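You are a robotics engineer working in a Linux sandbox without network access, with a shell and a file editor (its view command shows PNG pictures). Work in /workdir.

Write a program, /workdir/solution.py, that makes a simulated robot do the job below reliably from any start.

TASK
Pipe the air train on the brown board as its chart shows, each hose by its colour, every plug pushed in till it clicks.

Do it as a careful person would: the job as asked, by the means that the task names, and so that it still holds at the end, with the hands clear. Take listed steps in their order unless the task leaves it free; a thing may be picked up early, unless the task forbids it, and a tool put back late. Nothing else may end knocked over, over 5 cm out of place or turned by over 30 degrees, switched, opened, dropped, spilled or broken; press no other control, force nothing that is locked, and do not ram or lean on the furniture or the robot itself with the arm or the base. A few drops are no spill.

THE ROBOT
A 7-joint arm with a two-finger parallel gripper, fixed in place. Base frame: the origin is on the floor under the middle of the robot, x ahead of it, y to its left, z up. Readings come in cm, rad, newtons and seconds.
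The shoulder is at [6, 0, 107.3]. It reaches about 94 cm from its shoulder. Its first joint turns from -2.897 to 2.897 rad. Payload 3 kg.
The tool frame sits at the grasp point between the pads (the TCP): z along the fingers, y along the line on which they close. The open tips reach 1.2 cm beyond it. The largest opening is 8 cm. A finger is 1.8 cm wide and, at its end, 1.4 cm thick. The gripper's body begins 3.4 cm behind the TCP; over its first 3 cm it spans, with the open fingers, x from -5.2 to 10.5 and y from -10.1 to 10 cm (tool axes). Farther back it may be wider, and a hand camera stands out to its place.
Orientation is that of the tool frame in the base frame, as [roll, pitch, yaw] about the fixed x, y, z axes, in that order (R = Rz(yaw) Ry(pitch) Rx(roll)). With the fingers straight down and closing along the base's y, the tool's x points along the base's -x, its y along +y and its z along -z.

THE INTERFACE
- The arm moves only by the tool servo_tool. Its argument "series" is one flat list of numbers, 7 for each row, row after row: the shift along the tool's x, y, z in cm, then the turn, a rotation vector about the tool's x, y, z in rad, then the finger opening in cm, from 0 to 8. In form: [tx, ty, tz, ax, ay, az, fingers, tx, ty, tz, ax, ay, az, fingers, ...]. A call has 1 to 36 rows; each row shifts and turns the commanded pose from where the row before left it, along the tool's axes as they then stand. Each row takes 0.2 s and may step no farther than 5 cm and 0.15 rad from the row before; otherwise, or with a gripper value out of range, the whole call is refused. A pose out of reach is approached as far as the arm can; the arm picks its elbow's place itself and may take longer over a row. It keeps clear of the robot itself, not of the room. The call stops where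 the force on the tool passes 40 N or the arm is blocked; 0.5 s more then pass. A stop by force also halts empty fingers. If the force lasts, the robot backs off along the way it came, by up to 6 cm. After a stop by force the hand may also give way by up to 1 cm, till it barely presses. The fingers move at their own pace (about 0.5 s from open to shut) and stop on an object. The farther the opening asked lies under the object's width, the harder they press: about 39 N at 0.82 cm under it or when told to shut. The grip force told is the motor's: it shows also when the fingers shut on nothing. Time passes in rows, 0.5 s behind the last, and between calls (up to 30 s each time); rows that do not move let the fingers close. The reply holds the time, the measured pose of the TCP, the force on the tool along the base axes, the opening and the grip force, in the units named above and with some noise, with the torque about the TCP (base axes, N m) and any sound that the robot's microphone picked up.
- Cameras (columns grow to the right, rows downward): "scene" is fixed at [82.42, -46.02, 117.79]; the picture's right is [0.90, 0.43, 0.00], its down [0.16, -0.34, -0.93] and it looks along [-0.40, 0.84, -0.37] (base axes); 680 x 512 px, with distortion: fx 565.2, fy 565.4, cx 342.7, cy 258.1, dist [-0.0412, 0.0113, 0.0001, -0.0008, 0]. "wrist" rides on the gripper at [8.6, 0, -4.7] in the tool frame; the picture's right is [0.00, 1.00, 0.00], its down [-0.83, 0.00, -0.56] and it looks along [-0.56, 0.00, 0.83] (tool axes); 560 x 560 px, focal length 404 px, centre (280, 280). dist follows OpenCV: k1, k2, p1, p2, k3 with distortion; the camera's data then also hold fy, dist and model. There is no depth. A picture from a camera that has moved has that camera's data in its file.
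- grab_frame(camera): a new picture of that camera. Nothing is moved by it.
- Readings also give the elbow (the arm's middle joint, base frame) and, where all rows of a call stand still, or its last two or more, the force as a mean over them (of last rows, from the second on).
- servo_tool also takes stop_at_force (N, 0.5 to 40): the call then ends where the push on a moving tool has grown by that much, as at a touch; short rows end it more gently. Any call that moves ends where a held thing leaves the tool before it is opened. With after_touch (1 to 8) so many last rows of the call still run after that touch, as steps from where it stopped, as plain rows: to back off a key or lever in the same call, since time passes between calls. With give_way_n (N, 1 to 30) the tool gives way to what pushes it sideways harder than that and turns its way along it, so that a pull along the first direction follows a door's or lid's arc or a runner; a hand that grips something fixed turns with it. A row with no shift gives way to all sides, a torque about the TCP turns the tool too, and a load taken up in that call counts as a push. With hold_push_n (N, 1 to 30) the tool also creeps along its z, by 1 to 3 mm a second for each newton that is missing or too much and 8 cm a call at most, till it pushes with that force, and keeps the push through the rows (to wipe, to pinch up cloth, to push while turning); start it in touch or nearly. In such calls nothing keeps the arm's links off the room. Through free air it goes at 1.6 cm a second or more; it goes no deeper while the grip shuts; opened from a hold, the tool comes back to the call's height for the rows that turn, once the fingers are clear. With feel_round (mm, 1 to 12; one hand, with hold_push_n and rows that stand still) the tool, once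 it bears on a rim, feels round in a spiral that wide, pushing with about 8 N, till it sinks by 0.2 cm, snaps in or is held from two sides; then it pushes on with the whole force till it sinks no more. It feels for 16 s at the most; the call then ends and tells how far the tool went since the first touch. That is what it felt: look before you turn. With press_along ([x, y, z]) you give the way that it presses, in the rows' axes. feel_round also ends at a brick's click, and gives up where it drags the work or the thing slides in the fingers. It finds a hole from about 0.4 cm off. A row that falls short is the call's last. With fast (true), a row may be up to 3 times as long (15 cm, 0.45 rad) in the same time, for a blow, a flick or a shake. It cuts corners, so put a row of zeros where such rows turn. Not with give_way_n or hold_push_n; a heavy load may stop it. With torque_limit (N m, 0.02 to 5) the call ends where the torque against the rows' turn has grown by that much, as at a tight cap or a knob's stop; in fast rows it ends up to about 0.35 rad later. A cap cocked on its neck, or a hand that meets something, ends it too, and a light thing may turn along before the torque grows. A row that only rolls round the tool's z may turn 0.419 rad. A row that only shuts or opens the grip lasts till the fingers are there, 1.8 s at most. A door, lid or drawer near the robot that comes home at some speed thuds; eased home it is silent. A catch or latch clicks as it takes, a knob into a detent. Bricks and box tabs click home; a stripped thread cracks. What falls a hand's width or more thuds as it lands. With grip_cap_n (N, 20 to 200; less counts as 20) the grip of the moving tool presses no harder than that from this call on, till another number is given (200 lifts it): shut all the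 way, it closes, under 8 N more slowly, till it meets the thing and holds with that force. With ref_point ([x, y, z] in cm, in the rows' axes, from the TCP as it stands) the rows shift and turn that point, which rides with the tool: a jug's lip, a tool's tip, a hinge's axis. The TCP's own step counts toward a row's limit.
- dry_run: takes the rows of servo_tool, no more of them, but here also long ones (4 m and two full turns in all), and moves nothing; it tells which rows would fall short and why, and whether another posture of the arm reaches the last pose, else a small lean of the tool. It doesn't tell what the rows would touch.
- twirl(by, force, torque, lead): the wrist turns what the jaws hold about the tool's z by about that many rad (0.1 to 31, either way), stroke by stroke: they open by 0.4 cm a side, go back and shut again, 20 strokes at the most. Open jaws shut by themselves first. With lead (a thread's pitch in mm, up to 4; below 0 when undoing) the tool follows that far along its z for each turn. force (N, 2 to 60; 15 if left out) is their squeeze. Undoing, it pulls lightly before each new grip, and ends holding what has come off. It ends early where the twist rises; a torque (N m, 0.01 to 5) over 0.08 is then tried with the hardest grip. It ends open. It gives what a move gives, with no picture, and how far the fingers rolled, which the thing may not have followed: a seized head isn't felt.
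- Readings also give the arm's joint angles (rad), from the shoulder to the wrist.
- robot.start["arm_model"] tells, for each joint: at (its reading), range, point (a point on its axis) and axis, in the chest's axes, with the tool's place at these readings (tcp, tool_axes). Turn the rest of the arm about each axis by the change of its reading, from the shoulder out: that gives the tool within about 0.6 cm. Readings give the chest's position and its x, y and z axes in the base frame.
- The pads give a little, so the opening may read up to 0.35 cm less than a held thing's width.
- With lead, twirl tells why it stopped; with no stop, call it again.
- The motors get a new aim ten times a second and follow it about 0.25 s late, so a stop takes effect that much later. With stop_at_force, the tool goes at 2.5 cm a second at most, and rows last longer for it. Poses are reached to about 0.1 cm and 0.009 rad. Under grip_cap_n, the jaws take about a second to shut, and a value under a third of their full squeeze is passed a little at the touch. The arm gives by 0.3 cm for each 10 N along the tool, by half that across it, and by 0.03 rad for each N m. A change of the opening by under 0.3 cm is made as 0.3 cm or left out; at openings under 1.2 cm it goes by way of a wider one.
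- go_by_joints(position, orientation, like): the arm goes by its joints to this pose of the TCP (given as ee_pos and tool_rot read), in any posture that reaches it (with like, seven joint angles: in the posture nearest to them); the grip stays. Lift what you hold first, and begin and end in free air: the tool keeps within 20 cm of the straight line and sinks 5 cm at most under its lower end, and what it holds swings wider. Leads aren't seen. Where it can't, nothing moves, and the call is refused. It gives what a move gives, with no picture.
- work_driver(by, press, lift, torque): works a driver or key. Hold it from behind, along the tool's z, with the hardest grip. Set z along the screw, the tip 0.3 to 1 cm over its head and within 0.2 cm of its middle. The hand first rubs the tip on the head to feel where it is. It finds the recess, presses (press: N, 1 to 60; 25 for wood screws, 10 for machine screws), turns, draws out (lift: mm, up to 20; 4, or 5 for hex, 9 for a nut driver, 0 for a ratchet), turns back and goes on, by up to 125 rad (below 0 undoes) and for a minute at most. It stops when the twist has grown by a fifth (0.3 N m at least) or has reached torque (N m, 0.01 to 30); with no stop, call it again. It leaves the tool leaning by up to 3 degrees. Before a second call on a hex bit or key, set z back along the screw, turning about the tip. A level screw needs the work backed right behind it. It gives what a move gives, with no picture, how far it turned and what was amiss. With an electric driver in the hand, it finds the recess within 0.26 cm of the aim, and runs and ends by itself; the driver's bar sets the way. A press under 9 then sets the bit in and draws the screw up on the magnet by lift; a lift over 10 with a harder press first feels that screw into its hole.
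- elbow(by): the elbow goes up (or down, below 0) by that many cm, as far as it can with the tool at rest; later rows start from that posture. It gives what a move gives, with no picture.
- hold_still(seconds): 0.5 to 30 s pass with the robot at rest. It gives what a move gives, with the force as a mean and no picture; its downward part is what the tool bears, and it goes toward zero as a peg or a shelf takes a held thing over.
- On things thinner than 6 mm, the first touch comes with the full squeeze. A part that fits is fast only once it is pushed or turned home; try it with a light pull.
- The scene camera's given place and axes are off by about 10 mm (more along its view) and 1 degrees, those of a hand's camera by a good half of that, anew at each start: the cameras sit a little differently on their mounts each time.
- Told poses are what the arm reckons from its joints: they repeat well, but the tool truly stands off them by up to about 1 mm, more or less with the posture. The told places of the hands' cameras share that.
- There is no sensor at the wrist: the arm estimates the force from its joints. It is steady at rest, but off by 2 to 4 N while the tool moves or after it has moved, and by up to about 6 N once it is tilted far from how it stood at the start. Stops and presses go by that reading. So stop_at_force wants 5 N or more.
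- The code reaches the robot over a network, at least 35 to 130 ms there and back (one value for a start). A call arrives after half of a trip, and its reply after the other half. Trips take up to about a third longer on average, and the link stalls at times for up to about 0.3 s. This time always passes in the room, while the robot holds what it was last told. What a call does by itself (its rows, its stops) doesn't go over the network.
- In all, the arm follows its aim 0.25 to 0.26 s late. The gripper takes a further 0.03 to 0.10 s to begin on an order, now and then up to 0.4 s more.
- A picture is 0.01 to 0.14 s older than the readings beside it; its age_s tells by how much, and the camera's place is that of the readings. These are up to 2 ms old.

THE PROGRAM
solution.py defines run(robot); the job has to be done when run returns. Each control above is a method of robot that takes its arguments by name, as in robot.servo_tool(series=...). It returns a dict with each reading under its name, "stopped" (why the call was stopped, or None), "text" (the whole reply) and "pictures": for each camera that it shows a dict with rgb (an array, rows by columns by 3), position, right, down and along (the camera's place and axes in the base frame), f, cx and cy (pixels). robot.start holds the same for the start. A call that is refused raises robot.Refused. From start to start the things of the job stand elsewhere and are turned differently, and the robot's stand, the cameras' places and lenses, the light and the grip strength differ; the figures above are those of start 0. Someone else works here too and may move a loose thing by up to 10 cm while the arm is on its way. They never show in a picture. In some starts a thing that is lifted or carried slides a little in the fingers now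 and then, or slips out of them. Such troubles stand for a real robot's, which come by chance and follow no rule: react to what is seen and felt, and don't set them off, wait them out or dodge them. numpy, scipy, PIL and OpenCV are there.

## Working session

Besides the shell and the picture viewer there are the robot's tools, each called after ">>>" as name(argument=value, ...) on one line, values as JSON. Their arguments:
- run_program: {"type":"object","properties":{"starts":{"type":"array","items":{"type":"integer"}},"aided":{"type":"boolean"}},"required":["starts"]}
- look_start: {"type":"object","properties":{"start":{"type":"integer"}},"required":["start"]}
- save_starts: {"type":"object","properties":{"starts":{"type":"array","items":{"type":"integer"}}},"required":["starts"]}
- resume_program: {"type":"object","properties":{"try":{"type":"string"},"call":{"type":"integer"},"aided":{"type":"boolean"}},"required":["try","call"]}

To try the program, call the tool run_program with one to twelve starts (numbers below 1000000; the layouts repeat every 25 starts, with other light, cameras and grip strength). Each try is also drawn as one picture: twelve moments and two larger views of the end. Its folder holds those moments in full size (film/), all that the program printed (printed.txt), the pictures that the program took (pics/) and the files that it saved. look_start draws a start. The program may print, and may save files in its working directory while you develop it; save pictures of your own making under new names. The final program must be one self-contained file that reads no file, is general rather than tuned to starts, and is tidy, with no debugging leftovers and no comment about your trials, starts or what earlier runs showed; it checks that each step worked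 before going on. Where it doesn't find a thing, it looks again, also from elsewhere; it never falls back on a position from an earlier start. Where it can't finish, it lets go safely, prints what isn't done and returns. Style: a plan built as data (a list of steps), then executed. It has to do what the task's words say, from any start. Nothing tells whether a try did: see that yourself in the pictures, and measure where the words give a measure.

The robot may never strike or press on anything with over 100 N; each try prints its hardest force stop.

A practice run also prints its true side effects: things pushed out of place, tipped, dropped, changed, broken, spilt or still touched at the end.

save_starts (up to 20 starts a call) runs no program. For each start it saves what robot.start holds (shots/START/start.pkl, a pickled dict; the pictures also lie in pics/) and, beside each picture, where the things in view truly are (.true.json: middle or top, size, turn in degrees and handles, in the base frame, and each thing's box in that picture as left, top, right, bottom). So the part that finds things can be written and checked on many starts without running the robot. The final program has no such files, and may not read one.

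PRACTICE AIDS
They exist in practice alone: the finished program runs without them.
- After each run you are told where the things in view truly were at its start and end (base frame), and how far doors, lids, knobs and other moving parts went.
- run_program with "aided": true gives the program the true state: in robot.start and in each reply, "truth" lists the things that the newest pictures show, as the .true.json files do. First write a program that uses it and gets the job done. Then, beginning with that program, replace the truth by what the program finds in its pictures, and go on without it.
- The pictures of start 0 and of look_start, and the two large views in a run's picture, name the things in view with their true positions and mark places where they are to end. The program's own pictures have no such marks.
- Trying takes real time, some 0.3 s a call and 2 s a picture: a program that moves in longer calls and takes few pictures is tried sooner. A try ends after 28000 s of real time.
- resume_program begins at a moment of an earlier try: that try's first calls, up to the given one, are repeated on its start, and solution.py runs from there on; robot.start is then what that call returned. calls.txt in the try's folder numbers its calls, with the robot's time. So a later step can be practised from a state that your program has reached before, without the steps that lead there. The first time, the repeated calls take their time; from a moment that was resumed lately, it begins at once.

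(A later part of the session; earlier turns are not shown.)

```bash
cd /workdir; ls; wc -l dev/src/*.py
```

```text
__pycache__
dev
pics
runs
shots
solution.py
start0
tmp
   71 dev/src/a_base.py
  105 dev/src/b_kin.py
   85 dev/src/c_world.py
  190 dev/src/d_view.py
  254 dev/src/e_plugs.py
  161 dev/src/f_arm.py
  110 dev/src/g_grasp.py
  165 dev/src/h_job.py
  193 dev/src/i_choose.py
  252 dev/src/j_work.py
 1586 total
```

```bash
cd /workdir; cat dev/src/a_base.py dev/src/b_kin.py dev/src/c_world.py
```

```text
"""Pipes the air train on the brown board: five hoses, each plug pushed in till it clicks.

Lengths are in cm, angles in rad. The board's frame has its origin on the table under FLOW IN:
s runs along the row of sockets to the right, d away from the robot, z up.
"""
import heapq
from collections import namedtuple
from contextlib import suppress
from functools import cached_property, lru_cache
from itertools import combinations, islice, permutations, product

import cv2
import numpy as np
from scipy.linalg import solveh_banded
from scipy.ndimage import map_coordinates
from scipy.optimize import least_squares
from scipy.sparse.csgraph import connected_components
from scipy.spatial import cKDTree
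from scipy.spatial.transform import Rotation as Rot

UP = np.array([0.0, 0.0, 1.0])
TABLE = 74.0
CAMERA_AT = np.array([8.6, 0.0, -4.7])
CAMERA_TILT = np.radians(34.2)

Pose = namedtuple("Pose", "p R")


class Trouble(Exception):
    """A step did not work; its text says what was seen or felt."""


class NoWay(Trouble):
    """The arm can't get to a pose; it has come to no harm."""


def unit(v):
    v = np.asarray(v, float)
    return v / (np.linalg.norm(v, axis=-1, keepdims=True) + 1e-12)


def turn(rotvec):
    return Rot.from_rotvec(rotvec).as_matrix()


def frame(z, x):
    """Axes with the given z, and x as near to the given one as can be."""
    z = unit(z)
    x = unit(x - z * np.dot(x, z))
    return np.column_stack([x, np.cross(z, x), z])


def inverse(pose):
    return Pose(-pose.R.T @ pose.p, pose.R.T)


def compose(a, b):
    return Pose(a.p + a.R @ b.p, a.R @ b.R)


def between(a, b, shift, angle):
    """Poses from behind a up to b, in even steps no longer than shift and angle."""
    w = Rot.from_matrix(a.R.T @ b.R).as_rotvec()
    n = max(1, int(np.ceil(max(np.linalg.norm(b.p - a.p) / shift, np.linalg.norm(w) / angle))))
    return [Pose(a.p + (b.p - a.p) * k / n, a.R @ turn(w * k / n)) for k in range(1, n + 1)]


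def look_pose(target, direction, distance, top):
    """Tool pose whose camera looks at target along direction, the picture's top toward top."""
    R = frame(direction, np.asarray(top, float)) @ turn([0, CAMERA_TILT, 0])
    return Pose(target - distance * unit(direction) - R @ CAMERA_AT, R)


# ---------------------------------------------------------------- the arm's kinematics

class Kinematics:
    """Postures and joint paths from the arm model that the robot tells."""

    def __init__(self, start, origin):
        model = start["arm_model"]
        chest = compose(inverse(origin), Pose(np.array(start["chest position"]), np.array(start["chest axes"]).T))
        self.rest = np.array(model["at"])
        self.low, self.high = np.array(model["range"]).T
        # Farther than this, the elbow would come to the mast at the stand's rear left corner.
        self.high[0], self.low[1] = 2.45, -0.75
        self.points = np.array(model["point"]) @ chest.R.T + chest.p
        self.axes = unit(model["axis"]) @ chest.R.T
        self.tcp = chest.R @ np.array(model["tcp"]) + chest.p
        self.tool = Rot.from_matrix(chest.R @ np.array(model["tool_axes"]).T).as_matrix()
        self.skew = np.array([np.cross(np.eye(3), a) for a in self.axes])
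        self.shoulder, self.chest = self.points[0], chest

    def forward(self, Q):
        """For each posture: the tool's place and axes, and each joint's point and axis."""
        d = (np.atleast_2d(Q) - self.rest)[..., None, None]
        E = np.eye(3) + np.sin(d) * self.skew + (1 - np.cos(d)) * (self.skew @ self.skew)
        R, t = np.eye(3)[None], np.zeros(3)
        P, A = np.empty((2, len(E), 7, 3))
        for i in range(7):
            P[:, i], A[:, i] = R @ self.points[i] + t, R @ self.axes[i]
            R = R @ E[:, i]
            t = P[:, i] - R @ self.points[i]
        return R @ self.tcp + t, R @ self.tool, P, A

    def margin(self, Q):
        return np.minimum(Q - self.low, self.high - Q).min(-1)

    def may_reach(self, pose, spare=0.0):
        """A quick test of whether the wrist's middle can come within the stretched arm's length."""
        flange = pose.p - 20.7 * pose.R[:, 2] - self.shoulder
        along = flange @ pose.R[:, 2]
        return np.hypot(along, np.sqrt(flange @ flange - along ** 2) - 8.8) < 71.0 - spare

    def _miss(self, Q, p, R):
        """How far the tool is off the poses (cm, rad), and how that changes with the joints."""
        p1, R1, P, A = self.forward(Q)
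        error = np.c_[p1 - p, Rot.from_matrix(R1 @ np.swapaxes(R, -1, -2)).as_rotvec()]
        return error, np.concatenate([np.cross(A, p1[:, None] - P), A], 2).transpose(0, 2, 1)

    def _strain(self, Q):
        """How far each joint stands in the zone near its stops, signed."""
        return np.maximum(Q - self.high + 0.45, 0) + np.minimum(Q - self.low - 0.45, 0)

    def postures(self, pose):
        """Different postures that reach the pose, the freest first."""
        bearing = np.arctan2(*((pose.p - self.shoulder) @ self.chest.R)[1::-1])
        seeds = [[bearing - 1.1 * side, 0.3 + 0.7 * abs(side), 1.1 * side, 2.2, wrist, 0.9, roll]
                 for side in (0, 1, -1) for wrist in (0, -2, 2) for roll in (-2.6, -0.8, 1.2)]
        Q = np.clip(seeds, self.low + 0.1, self.high - 0.1)
        weight = np.array([1, 1, 1, 30, 30, 30.0])
        for k in range(45):
            error, J = self._miss(Q, pose.p, pose.R)
            error, J, strain = error * weight, J * weight[:, None], self._strain(Q)
            ease = (4.0 if k < 38 else 0.0) * (strain != 0)
            H = J.transpose(0, 2, 1) @ J + np.eye(7) * (ease + 1.0)[:, None]
            step = -np.linalg.solve(H, (np.einsum("nij,ni->nj", J, error) + ease * strain)[..., None])[..., 0]
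            step /= np.maximum(1, np.abs(step).max(1, keepdims=True) / 0.4)
            Q = np.clip(Q + step, self.low + 0.06, self.high - 0.06)
        Q = Q[np.linalg.norm(self._miss(Q, pose.p, pose.R)[0] * weight, axis=1) < 0.1]
        found = []
        for q in Q[np.argsort((self._strain(Q) ** 2).sum(1))]:
            if all(np.abs(q - other).max() > 0.6 for other in found):
                found.append(q)
        return found

    def follow(self, poses, first, last, steady):
        """A smooth joint path between two postures that keeps to the poses as well as it can.

        Unless steady, the tool may turn freely on the way. The last posture may shift along the
        elbow's swing. Returns the path and its cost.
        """
        n = len(poses)
        p, R = np.array([x.p for x in poses]), np.array([x.R for x in poses])
        Q = first + (last - first) * np.linspace(1 / n, 1, n)[:, None]
        weight = np.tile(np.repeat([1.0, 10.0] if steady else [0.7, 1.0], 3), (n, 1))
        weight[-1] = np.repeat([20, 200], 3)
        ease, smooth = np.full((n, 1), 6.0), 12.0
        ease[-1] = 150
        for _ in range(30):
            error, J = self._miss(Q, p, R)
            error, J, strain = error * weight, J * weight[..., None], self._strain(Q)
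            steps = np.diff(np.vstack([first, Q]), axis=0)
            slope = np.einsum("nij,ni->nj", J, error) + ease * strain + smooth * steps
            slope[:-1] -= smooth * steps[1:]
            stuck = ((Q <= self.low + 0.06) & (slope > 0)) | ((Q >= self.high - 0.06) & (slope < 0))
            H = J.transpose(0, 2, 1) @ J + np.eye(7) * (ease * (strain != 0) + 2 * smooth + 1e6 * stuck)[:, None]
            H[-1] -= np.eye(7) * (smooth - 0.5)
            band = np.zeros((8, 7 * n))
            for k in range(7):
                band[k].reshape(n, 7)[:, :7 - k] = np.diagonal(H, -k, 1, 2)
            band[7, :-7] = -smooth
            step = -solveh_banded(band[:7 * n], slope.ravel(), lower=True).reshape(n, 7)
            Q = np.clip(Q + step / max(1, np.abs(step).max() / 0.3), self.low + 0.06, self.high - 0.06)
        error = self._miss(Q, p, R)[0] * weight
        steps = np.diff(np.vstack([first, Q]), axis=0)
        return Q, (error ** 2).sum() + (ease * self._strain(Q) ** 2).sum() + smooth * (steps ** 2).sum()


# ---------------------------------------------------------------- the workplace, in the board's frame

# Socket faces: place along the row, and height over the table.
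SOCKETS = {name: np.array([s, 0.0, z]) for name, s, z in [
    ("FLOW IN", 0.0, 9.6), ("FLOW OUT", 3.8, 9.6), ("DRYER IN", 8.6, 11.1), ("DRYER OUT", 12.4, 11.1),
    ("TRAP IN", 17.2, 9.1), ("TRAP OUT", 21.0, 9.1), ("FOAM IN", 25.8, 11.1), ("FOAM OUT", 29.6, 11.1),
    ("METER IN", 36.3, 9.1)]}
PUMP_OUTLET = np.array([-9.0, -1.5, 6.5])

# Boxes as s, d and z ranges.
HEADS = [(s - 3.6, s + 3.6, -3.2, 1.65, z - 2.2, z)
         for s, z in [(1.9, 9.6), (10.5, 11.1), (19.1, 9.1), (27.7, 11.1), (36.3, 9.1)]]
OPAQUE = HEADS + [(32.9, 39.7, -3.2, 1.65, 0, 7), (-10.3, -3.7, -3.8, 2.8, 0, 6), (0.4, 3.4, -2.2, 0.8, 0, 7.4)]
COLUMNS = [box for s in (10.5, 19.1, 27.7)
           for box in [(s - 1.8, s + 1.8, -2.6, 1.2, 0, 9), (s - 2.8, s + 2.8, -3.6, 2.2, 0, 1.9)]]
BOARD = (-11.5, 41.0, -5.5, 4.5, 0, 1.2)
CHART_STAND = (-18.0, 46.0, 7.0, 35.0, 0, 27.0)
TABLE_TOP = (-42.0, 76.0, -20.5, 30.0, -5.0, 0.0)
WALL = (-99.0, -44.0, -150.0, 99.0, -74.0, 150.0)
SOLIDS = np.array(OPAQUE + COLUMNS + [BOARD, CHART_STAND, WALL, (-99, 150, -20.5, 99, -20, 0)], float)

# A plug along its axis, from the tip: brass pin, eight-sided body, conical sleeve.
PIN_END, BODY_END, SLEEVE_END = 1.4, 3.75, 4.8
PIN_RADIUS, BODY_RADIUS, HOSE_RADIUS = 0.275, 0.775, 0.32
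HOSE_LENGTH = 37


class Plug(namedtuple("Plug", "tip axis")):
    """A plug's tip, and the way that it points."""

    def at(self, back):
        return self.tip - np.multiply.outer(back, self.axis)

    def moved(self, pose):
        return Plug(pose.p + pose.R @ self.tip, pose.R @ self.axis)


def heading(yaw):
    """The level direction that is turned left by yaw from straight away from the robot."""
    return np.array([-np.sin(yaw), np.cos(yaw), 0.0])


def gap(points, boxes):
    """Distance of each point from the nearest box; below zero inside one."""
    boxes = np.reshape(boxes, (-1, 3, 2))
    out = np.abs(points[..., None, :] - boxes.mean(2)) - np.ptp(boxes, axis=2) / 2
    return (np.linalg.norm(np.maximum(out, 0), axis=-1) + np.minimum(out.max(-1), 0)).min(-1)


def lattice(box, step):
    """Points that fill a box, no farther apart than step."""
    sides = [np.linspace(a, b, int(np.ceil((b - a) / step)) + 1) for a, b in np.reshape(box, (3, 2))]
    return np.stack(np.meshgrid(*sides, indexing="ij"), -1).reshape(-1, 3)


def arch(a, b):
    """Points along a hose that stands on two upright plugs."""
    rise, t = (HOSE_LENGTH - 0.6 * np.linalg.norm(b - a)) / 1.55 * UP, np.linspace(0, 1, 30)[:, None]
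    return (1 - t) ** 3 * a + 3 * t * (1 - t) * ((1 - t) * a + t * b + rise) + t ** 3 * b


def shell(box, step):
    points = lattice(box, step)
    return points[gap(points, box) > -1e-6]


def finger_boxes(opening):
    """The two fingers in the tool's axes."""
    return [(-0.9, 0.9, *sorted([side * opening / 2, side * (opening / 2 + thick)]), z0, z1)
            for side in (-1, 1) for thick, z0, z1 in [(1.4, -0.6, 1.2), (2.0, -1.5, -0.6), (2.55, -3.4, -1.5)]]


# The gripper's body, and the camera on its stalk.
PALM_BOXES = [(-2.0, 2.0, -10.1, 10.1, -7.0, -3.4), (-3.1, 3.1, -10.1, 10.1, -10.0, -7.0),
              (-5.2, -2.7, -1.6, 1.6, -8.3, -4.6), (3.0, 7.2, -1.0, 1.0, -9.5, -7.5),
              (7.2, 9.8, -1.5, 1.5, -7.8, -4.9), (9.8, 10.5, -1.5, 1.5, -7.5, -6.0)]
WRIST_BOX = (-5.0, 5.0, -5.0, 5.0, -25.0, -10.0)
PALM = np.vstack([shell(box, 1.6) for box in PALM_BOXES])


@lru_cache
def finger_points(opening):
    return np.vstack([shell(box, 0.9) for box in finger_boxes(opening)])
```

```bash
cd /workdir; cat dev/src/d_view.py dev/src/e_plugs.py
```

```text
# ---------------------------------------------------------------- pictures

# Hue and its leeway in degrees, least saturation, and the mix of R, G, B that is zero on grey.
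PAINTS = {"red": (1, 9, 0.36, (1, -0.5, -0.5)), "yellow": (43, 10, 0.45, (0.5, 0.5, -1)),
          "green": (131, 20, 0.30, (-0.5, 1, -0.5)), "blue": (224, 10, 0.42, (-0.5, -0.5, 1)),
          "brass": (33, 9, 0.75, (0.5, 0.5, -1))}


def ramp(x, at, width):
    return np.clip((x - at) / width + 0.5, 0, 1)


def sample(image, uv):
    return map_coordinates(image, [uv[..., 1], uv[..., 0]], order=1, mode="nearest")


def white_of(rgb):
    """The colour that grey things have in this picture."""
    pixels = rgb[::4, ::4].reshape(-1, 3).astype(float)
    top = pixels.max(1)
    grey = pixels[(np.ptp(pixels, axis=1) < 0.25 * top) & (top > 60) & (top < 240)]
    return np.median(grey / grey.mean(1, keepdims=True), 0) * np.median(grey)


def told_pose(picture):
    axes = np.column_stack([picture[k] for k in ("right", "down", "along")])
    return Pose(np.array(picture["position"], float), Rot.from_matrix(axes).as_matrix())


class View:
    """A picture of the hand camera, with the camera's true pose and the tool's."""

    def __init__(self, picture, camera, tool, opening):
        self.rgb, self.camera, self.tool, self.opening = picture["rgb"], camera, tool, opening
        self.focal, self.centre = picture["f"], np.array([picture["cx"], picture["cy"]]) - 0.5
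        self._paint, self._chroma, self._thickness, self._foreign = {}, {}, {}, {}

    def project(self, points):
        """Pixels and depths."""
        local = (points - self.camera.p) @ self.camera.R
        depth = np.maximum(local[..., 2], 0.01)
        return self.centre + self.focal * local[..., :2] / depth[..., None], depth

    def rays(self, uv):
        return np.concatenate([(uv - self.centre) / self.focal, np.ones_like(uv[..., :1])], -1) @ self.camera.R.T

    @cached_property
    def balanced(self):
        return cv2.GaussianBlur(self.rgb.astype(np.float32), (0, 0), 0.7) / white_of(self.rgb).astype(np.float32)

    @cached_property
    def hsv(self):
        return cv2.split(cv2.cvtColor(self.balanced, cv2.COLOR_RGB2HSV))

    @cached_property
    def horizon(self):
        """For every fourth pixel, the depth at which a finger or a unit blocks the sight."""
        rows, columns = self.rgb.shape[:2]
        rays = self.rays(np.stack(np.meshgrid(np.arange(0, columns, 4), np.arange(0, rows, 4)), -1) + 1.5)
        nearest = np.full(rays.shape[:2], np.inf)
        for boxes, pose in [(OPAQUE, Pose(np.zeros(3), np.eye(3))), (finger_boxes(self.opening), self.tool)]:
            eye, slopes = (self.camera.p - pose.p) @ pose.R, 1 / (rays @ pose.R + 1e-9)
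            for box in np.reshape(boxes, (-1, 3, 2)):
                a, b = (box[:, 0] - eye) * slopes, (box[:, 1] - eye) * slopes
                enter, leave = np.minimum(a, b).max(-1), np.maximum(a, b).min(-1)
                nearest = np.where((enter < leave) & (enter > 0), np.minimum(nearest, enter), nearest)
        return nearest

    def sight(self, points):
        """Pixels and depths of the points, and whether each is in plain view."""
        uv, depth = self.project(points)
        inside = (uv > 1).all(-1) & (uv < np.array(self.rgb.shape[1::-1]) - 2).all(-1) & (depth > 2)
        cell = (uv * inside[..., None] / 4).astype(int)
        return uv, depth, inside & (depth < self.horizon[cell[..., 1], cell[..., 0]] + 0.5)

    def paint(self, colour):
        """How surely each pixel has that colour, from 0 to 1."""
        if colour not in self._paint:
            hue, saturation, value = self.hsv
            if colour == "black":
                self._paint[colour] = ramp(-value, -0.52, 0.16) * ramp(-saturation * value, -0.11, 0.06)
            else:
                middle, leeway, least, _ = PAINTS[colour]
                off = np.abs((hue - middle + 180) % 360 - 180)
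                self._paint[colour] = ramp(-off, -leeway, 6) * ramp(saturation, least, 0.2) * ramp(value, 0.08, 0.06)
            if colour == "brass":
                self._paint[colour] = np.maximum(self._paint[colour], self.paint("yellow"))
        return self._paint[colour]

    def chroma(self, colour):
        """A picture that steps down evenly across the outline of a thing of that colour."""
        if colour not in self._chroma:
            mix = PAINTS[colour][3] if colour in PAINTS else (-0.25, -0.25, -0.25)
            self._chroma[colour] = self.balanced @ np.array(mix, np.float32)
        return self._chroma[colour]

    def thickness(self, colour):
        """Each pixel's distance from the outline of that colour's patches; below zero outside them."""
        if colour not in self._thickness:
            mask = (self.paint(colour) > 0.4).astype(np.uint8)
            inside, outside = (cv2.distanceTransform(part, cv2.DIST_L2, 5) for part in (mask, 1 - mask))
            self._thickness[colour] = inside - np.minimum(outside, 999) + 1 - mask
        return self._thickness[colour]

    def foreign(self, colour):
        """How surely a hose of another colour covers each pixel."""
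        if colour not in self._foreign:
            others = np.max([self.paint(other) for other in [*PAINTS, "black"] if other not in (colour, "brass")], axis=0)
            self._foreign[colour] = cv2.dilate(others, np.ones((3, 3)))
        return self._foreign[colour]


# ---------------------------------------------------------------- finding the board

def find_rings(view):
    """Pixel centres of the sockets: brass rings round a dark hole, on a white face."""
    image = view.balanced
    warmth = (image[..., 0] - image[..., 2]) / (image[..., 0] + image[..., 2] + 0.14)
    mask = ((warmth > 0.16) & (image.mean(2) > 0.28)).astype(np.uint8)
    outlines, family = cv2.findContours(mask, cv2.RETR_CCOMP, cv2.CHAIN_APPROX_NONE)
    angles, radii = np.linspace(0, 2 * np.pi, 48, endpoint=False), np.linspace(0, 1.5, 61)
    blue, centres = np.ascontiguousarray(image[..., 2]), []
    for outline, (_, _, child, parent) in zip(outlines, family[0] if outlines else []):
        if parent >= 0 or child < 0 or not 20 < len(outline) < 300:
            continue
        centre, (a, b), slant = cv2.fitEllipse(outline)
        if min(a, b) < 0.3 * max(a, b) or abs(cv2.contourArea(outline) / (np.pi * a * b / 4) - 1) > 0.12:
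            continue
        spokes = np.c_[a / 2 * np.cos(angles), b / 2 * np.sin(angles)] @ turn(UP * np.radians(slant))[:2, :2].T
        light = sample(blue, centre + spokes[:, None] * radii[:, None])
        white, brass = np.median(light[:, 54:58]), np.median(light[:, 33:37])
        if np.median(light[:, :8]) > 0.6 * white or white < 1.4 * brass:
            continue
        half = (white + brass) / 2
        step = 35 + np.argmax(light[:, 35:] > half, axis=1)
        k = np.flatnonzero(step > 35)
        if len(k) >= 44:
            before, after = light[k, step[k] - 1], light[k, step[k]]
            rim = centre + spokes[k] * (radii[step[k] - 1] + 0.025 * (half - before) / (after - before))[:, None]
            centres.append(cv2.fitEllipse(rim.astype(np.float32))[0])
    return np.reshape(centres, (-1, 2))


def guess_board(view, shoulder):
    """The board's pose from one picture of most of its sockets, or None."""
    row, rings = np.array(list(SOCKETS.values())), find_rings(view)
    if len(rings) < 6:
        return None
    rays, eye = view.rays(rings), view.camera.p
    spots = eye[:2] + rays[:, None, :2] * ((TABLE + row[:, 2] - eye[2]) / rays[:, None, 2])[..., None]
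    best, pose = 5.5, None
    for (i, j), (a, b) in product(permutations(range(len(rings)), 2), combinations(range(len(row)), 2)):
        along = (spots[j, b] - spots[i, a]) / (row[b, 0] - row[a, 0])
        scale, first = np.linalg.norm(along), spots[i, a] - along * row[a, 0]
        if abs(scale - 1) > 0.07 or (first - shoulder[:2]) @ [-along[1], along[0]] < 0:
            continue
        misses = np.linalg.norm(spots - (first + row[:, :1] * along), axis=2).min(1)
        votes = np.exp(-(misses / 0.3) ** 2).sum()
        if votes > best:
            middle = row[:, 0].mean() * (along - unit(along))
            best, pose = votes, Pose(np.r_[first + middle, TABLE], frame(UP, np.r_[along, 0]))
    return pose


def match_rings(view, leeway):
    """The sockets that the view shows, and the pixel of each."""
    row, rings = np.array(list(SOCKETS.values())), find_rings(view)
    misses = np.linalg.norm(np.cross(row - view.camera.p, unit(view.rays(rings))[:, None]), axis=2)
    near = misses.min(1) < leeway
    return row[misses.argmin(1)[near]], rings[near]


def calibrate(views):
    """Corrections to the camera's mount and to the board's pose, from the sockets in several views."""
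    seen = [(view, *match_rings(view, 1.8)) for view in views]

    def misses(x):
        out = [x[:3] / 0.6 * 0.3, x[3:6] / 0.012 * 0.3, x[8:9] / 0.5 * 0.3]
        for view, sockets, pixels in seen:
            camera = compose(view.camera, Pose(x[:3], turn(x[3:6])))
            local = (sockets @ turn(UP * x[9]).T + x[6:9] - camera.p) @ camera.R
            out.append((view.centre + view.focal * local[:, :2] / local[:, 2:] - pixels).ravel())
        return np.concatenate(out)

    fit = least_squares(misses, np.zeros(10), loss="soft_l1", f_scale=0.5)
    if sum(len(pixels) for _, _, pixels in seen) < 25 or np.median(np.abs(fit.fun)) > 1.5:
        raise Trouble("the sockets in the pictures don't agree")
    return Pose(fit.x[:3], turn(fit.x[3:6])), Pose(fit.x[6:9], turn(UP * fit.x[9]))


# ---------------------------------------------------------------- finding plugs and hoses

def stencil(backs, sides):
    return np.array([(back, side) for back in backs for side in sides], float)


# Spots on and round a plug's picture (back from the tip, sideways), and what they should show.
LOOKS = [("brass", True, 0.2, stencil([0.2, 0.6, 1.0], [0])),
         ("either", False, 0.15, np.r_[stencil([0.3, 0.8], [-0.6, 0.6]), stencil([-0.55], [-0.2, 0.2])]),
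         ("own", True, 0.35, stencil([1.7, 2.3, 2.9, 3.5], [-0.52, 0, 0.52])),
         ("own", False, 0.15, np.r_[stencil([1.9, 2.6, 3.3], [-1.1, 1.1]), stencil([4.35, 5.0], [-0.8, 0.8])]),
         ("own", True, 0.15, stencil([4.2, 4.8, 5.5, 6.2], [0]))]


def sphere(count):
    z = np.linspace(-1, 1, count + 2)[1:-1]
    angle = np.arange(count) * np.pi * (3 - np.sqrt(5))
    return np.c_[np.sqrt(1 - z * z) * np.cos(angle), np.sqrt(1 - z * z) * np.sin(angle), z]


def likeness(views, colour, tips, axes):
    """How much each of these places looks like a plug of that colour, from 0 to 1."""
    tips, axes = np.atleast_2d(tips, axes)
    total = np.zeros(len(tips))
    for kind, present, weight, spots in LOOKS:
        agree, seen = np.full(len(tips), 0.05), np.full(len(tips), 0.1)
        for view in views:
            sideways = unit(np.cross(axes, tips - view.camera.p))
            uv, _, clear = view.sight(tips[:, None] - spots[:, :1] * axes[:, None] + spots[:, 1:] * sideways[:, None])
            wanted = {"brass": ["brass"], "own": [colour], "either": ["brass", colour]}[kind]
            shown = np.max([sample(view.paint(c), uv) for c in wanted], axis=0)
            agree += (clear * (shown if present else 1 - shown)).mean(1)
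            seen += clear.mean(1)
        total += weight * np.log(0.05 + 0.95 * agree / seen)
    return np.exp(total)


def carve(views, colour, box, least, step=0.35):
    """Points of the box at which all views that see them show the colour, and how thick it is there."""
    points = lattice(box, step)
    thick, seen = np.zeros((2, len(points)))
    for view in views:
        uv, depth, clear = view.sight(points)
        here = sample(view.thickness(colour), uv) * depth / view.focal
        keep = ~clear | (here > least)
        points, thick, seen = points[keep], (thick + clear * np.minimum(here, 0.8))[keep], (seen + clear)[keep]
    keep = (seen >= min(2, len(views))) & (gap(points, OPAQUE) > 0)
    return points[keep], (thick / np.maximum(seen, 1))[keep]


def peaks(points, values, apart, most):
    """The points of highest value that lie no closer together than apart."""
    points, out = points[np.argsort(-values)], []
    while len(points) and len(out) < most:
        out.append(points[0])
        points = points[np.linalg.norm(points - points[0], axis=1) > apart]
    return np.reshape(out, (-1, 3))


def outline(plug, view):
    """Points on the plug's outline in this view, their outward directions, and which are brass."""
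    sideways = unit(np.cross(plug.axis, plug.at(2.4) - view.camera.p))
    nearer = np.cross(plug.axis, sideways)
    rows = []
    for side in (-1, 1):
        rows += [(back, side * PIN_RADIUS, 0, side, True) for back in np.linspace(0.25, 1.0, 5)]
        rows += [(back, side * BODY_RADIUS, 0, side, False) for back in np.linspace(1.6, 3.5, 11)]
        rows += [(back, side * (0.505 - 0.125 * (back - BODY_END)), 0, side, False) for back in (4.1, 4.3, 4.5)]
        rows += [(0, side * w, 0.2, 0, True) for w in (0.03, 0.08, 0.13)]
        rows += [(PIN_END, side * w, 0.72, 0, False) for w in (0.42, 0.5, 0.58)]
    back, lateral, rim, side, brass = np.array(rows).T
    facing = np.sign((view.camera.p - plug.at(back)) @ plug.axis)
    bulge = -facing * np.sqrt(np.maximum(rim ** 2 - lateral ** 2, 0))
    points = plug.at(back) + lateral[:, None] * sideways + bulge[:, None] * nearer
    return points, side[:, None] * sideways + (side == 0)[:, None] * plug.axis, brass > 0


def edges_near(plug, view, colour, reach):
    """Where the picture's edges lie next to the plug's outline: pixels, normals and their weights."""
    points, outward, brass = outline(plug, view)
    uv, depth, clear = view.sight(points)
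    normals = unit(view.project(points + 0.1 * outward)[0] - uv)
    span = max(2.0, reach * view.focal / depth.mean())
    offsets = np.arange(-span - 1, span + 1.1, 0.5)
    lines = uv[:, None] + normals[:, None] * offsets[:, None]
    level = np.where(brass[:, None], sample(view.chroma("brass"), lines), sample(view.chroma(colour), lines))
    inside = np.where(brass, sample(view.paint("brass"), uv - normals * min(span, 4)),
                      sample(view.paint(colour), uv - normals * min(span, 4)))
    fall = level[:, :-2] - level[:, 2:]
    k, line = 1 + fall[:, 1:-1].argmax(1), np.arange(len(uv))
    before, top, after = fall[line, k - 1], fall[line, k], fall[line, k + 1]
    shift = offsets[k + 1] + 0.25 * np.clip((before - after) / np.minimum(before - 2 * top + after, -1e-6), -1, 1)
    weight = clear * (top >= np.maximum(before, after)) * ramp(top, 0.035, 0.05) * (0.4 + 0.6 * inside)
    return uv + normals * shift[:, None], normals, weight


def fit_plug(views, colour, plug, prior=lambda plug: []):
    """The plug moved till its outline lies on the edges in the views, and the share of it that does."""
    for reach in (0.3, 0.2, 0.1, 0.05):
        edges = [edges_near(plug, view, colour, reach) for view in views]
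        start, across = plug, frame(plug.axis, np.roll(plug.axis, 1) * [1, -1, 1] + 0.01)[:, :2]

        def shifted(x):
            axis = unit(start.axis + across @ x[3:])
            return Plug(start.at(2.4) + x[:3] + 2.4 * axis, axis)

        def misses(x):
            moved = shifted(x)
            return np.concatenate([weight * ((view.project(outline(moved, view)[0])[0] - uv) * normals).sum(1)
                                   for view, (uv, normals, weight) in zip(views, edges)] + [prior(moved), x * 1.5])

        fit = least_squares(misses, np.zeros(5), loss="cauchy", f_scale=0.5 + 3 * reach, max_nfev=8)
        plug = shifted(fit.x)
    weights = np.concatenate([weight for _, _, weight in edges])
    return plug, np.mean((weights > 0.25) & (np.abs(fit.fun[:len(weights)]) < weights))


def best_near(views, colour, plug, spread):
    """The most plug-like place round the given one, by a random search that narrows."""
    random = np.random.default_rng(0)
    middle, axis = plug.at(2.4), plug.axis
    for scale in spread * 0.65 ** np.arange(5):
        axes = np.vstack([axis, unit(axis + random.normal(0, 0.4 * scale, (120, 3)))])
        middles = np.vstack([middle, middle + random.normal(0, scale, (120, 3))])
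        top = np.argsort(-likeness(views, colour, middles + 2.4 * axes, axes))[:6]
        middle, axis = middles[top].mean(0), unit(axes[top].mean(0))
    return Plug(middle + 2.4 * axis, axis)


def find_plugs(views, colour, box):
    """The loose plugs of that colour whose bodies lie in the box, the clearest first."""
    points, thick = carve(views, colour, box, 0.3)
    for view in views:
        uv, depth, clear = view.sight(points)
        to_brass = cv2.distanceTransform((view.paint("brass") < 0.5).astype(np.uint8), cv2.DIST_L2, 3)
        thick = thick - 0.2 * (clear & (sample(to_brass, uv) * depth / view.focal > 2.2))
    axes = np.repeat(sphere(150), 3, axis=0)
    guesses = []
    for middle in peaks(points, thick, 0.9, 40):
        tips = middle + np.tile([2.0, 2.6, 3.2], 150)[:, None] * axes
        score = likeness(views, colour, tips, axes)
        guesses.append((score.max(), Plug(tips[score.argmax()], axes[score.argmax()])))
    found = []
    for score, plug in sorted(guesses, key=lambda g: -g[0])[:10]:
        if score > 0.4 and all(np.linalg.norm(plug.at(2.6) - other.at(2.6)) > 1.1 for _, other in found):
            plug = fit_plug(views, colour, best_near(views, colour, plug, 0.4))[0]
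            found.append((likeness(views, colour, *plug)[0], plug))
    plugs = []
    for score, plug in sorted(found, key=lambda f: -f[0]):
        if score > 0.68 and all(np.linalg.norm(plug.at(2.6) - other.at(2.6)) > 1.35 for other in plugs):
            plugs.append(plug)
    return plugs


def misfit(views, colour, points):
    """How badly each point fits the middle line of a hose of that colour, from 0 to 1."""
    total, seen = np.full(points.shape[:-1], 0.14), np.full(points.shape[:-1], 0.3)
    for view in views:
        uv, depth, clear = view.sight(points)
        thick = (sample(view.thickness(colour), uv) - 0.5) * depth / view.focal
        off = np.maximum(np.maximum(HOSE_RADIUS - thick, thick - 0.9), 0)
        weight = clear * (1 - 0.8 * sample(view.foreign(colour), uv))
        total += weight * off ** 2 / (off ** 2 + 0.3 ** 2)
        seen += weight
    return total / seen


BENDS = np.array([(size * np.cos(angle), size * np.sin(angle))
                  for size, count in [(0, 1), (0.1, 6), (0.22, 10), (0.38, 14), (0.58, 18)]
                  for angle in np.linspace(0, 2 * np.pi, count, endpoint=False)])


def trace(views, colour, start, direction):
    """The hose's middle line from start on, a point for each cm, by a search that keeps its best tries."""
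    lines = start + lattice((-0.15, 0.15) * 3, 0.15)[:, None]
    ways, costs = np.tile(direction, (len(lines), 1)), np.zeros(len(lines))
    least, best = 0.0, start[None]
    while lines.shape[1] <= HOSE_LENGTH and costs.min() < least + 4:
        across = unit(np.cross(ways, [0.01, 0.02, 1.0]))
        onward = unit(ways[:, None] + BENDS @ np.stack([across, np.cross(ways, across)], 1))
        points = lines[:, -1:] + onward
        sunk = np.maximum(0.25 - gap(points, OPAQUE + [BOARD, TABLE_TOP]), 0)
        total = costs[:, None] + misfit(views, colour, points) + misfit(views, colour, points - onward / 2) - 0.9
        total += 0.9 * (BENDS ** 2).sum(1) + 3 * sunk + 0.03 * np.clip(points[..., 2], 0, 1.2)
        i, j = np.unravel_index(np.argsort(total, axis=None)[:1500], total.shape)
        unlike = np.sort(np.unique(np.round(np.c_[points[i, j], onward[i, j]] / 0.2), axis=0, return_index=True)[1])
        i, j = i[unlike[:120]], j[unlike[:120]]
        lines, ways, costs = np.concatenate([lines[i], points[i, j][:, None]], 1), onward[i, j], total[i, j]
        if costs[0] < least:
            least, best = costs[0], lines[0]
    return best


class End(namedtuple("End", "plug line")):
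    """A loose plug (None where it doesn't show), and the hose's middle line from there on."""

    @property
    def balls(self):
        """Points along plug and hose, each with its radius."""
        rows = [(*point, HOSE_RADIUS) for point in self.line]
        for back, radius in [(0.3, 0.3), (1.9, 0.75), (2.6, 0.75), (3.3, 0.75), (4.2, 0.45)] if self.plug else []:
            rows.append((*self.plug.at(back), radius))
        return np.array(rows)

    @property
    def side(self):
        """1 if the hose curls to the left of the way that the lying plug points, else -1."""
        steps = np.diff(self.line[:28], axis=0)
        return -1 if np.cross(steps[:-1], steps[1:])[:, 2].sum() > 0 else 1

    def moved(self, pose):
        return End(self.plug and self.plug.moved(pose), pose.p + self.line @ pose.R.T)


def find_line(views, colour, box):
    """The longest stretch of a hose of that colour that shows in the box."""
    points, _ = carve(views, colour, box, 0.12, 0.4)
    points = points[gap(points, OPAQUE + COLUMNS + [BOARD, CHART_STAND]) > 1.5]
    if colour == "black":
        inland = (points[:, 0] > TABLE_TOP[0] + 3) & (points[:, 1] > TABLE_TOP[2] + 2)
        points = points[inland & (np.linalg.norm(points - PUMP_OUTLET, axis=1) < HOSE_LENGTH - 5)]
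    ways, lines = sphere(200), [points[:0]]
    for seed in peaks(points, -misfit(views, colour, points), 5.0, 3):
        way = ways[misfit(views, colour, seed + np.multiply.outer([-2, -1, 1, 2], ways)).sum(0).argmin()]
        lines.append(np.vstack([trace(views, colour, seed, -way)[::-1], trace(views, colour, seed, way)[1:]]))
    return max(lines, key=lambda line: (misfit(views, colour, line) < 0.3).sum())


def find_ends(views, colour, box, solids, most):
    """The loose ends of that colour's hose in the box; failing that, a stretch of it without a plug."""
    ends = []
    for plug in find_plugs(views, colour, box):
        if len(ends) == most or gap(plug.at(2.6), solids) < 0.2:
            continue
        if ends:
            apart = np.linalg.norm(ends[0].line - plug.at(SLEEVE_END), axis=1)
            if apart[-3:].min() > 2 if len(apart) > HOSE_LENGTH - 2 else apart.min() < 1:
                continue
        line = trace(views, colour, plug.at(SLEEVE_END), -plug.axis)
        ends += [End(plug, line)] if len(line) > 8 else []
    if not ends and len(line := find_line(views, colour, box)) > 12:
        ends.append(End(None, line))
    return ends


def hidden_by(views, colour, ends):
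    """About how many cm of a hose the one of that colour covers in the views."""
    points, hidden, seen = ends[0].line, 0.0, 0.1
    for view in views:
        uv, _, clear = view.sight(points)
        hidden, seen = hidden + clear * sample(view.paint(colour), uv), seen + clear
    return (hidden / seen).sum()
```

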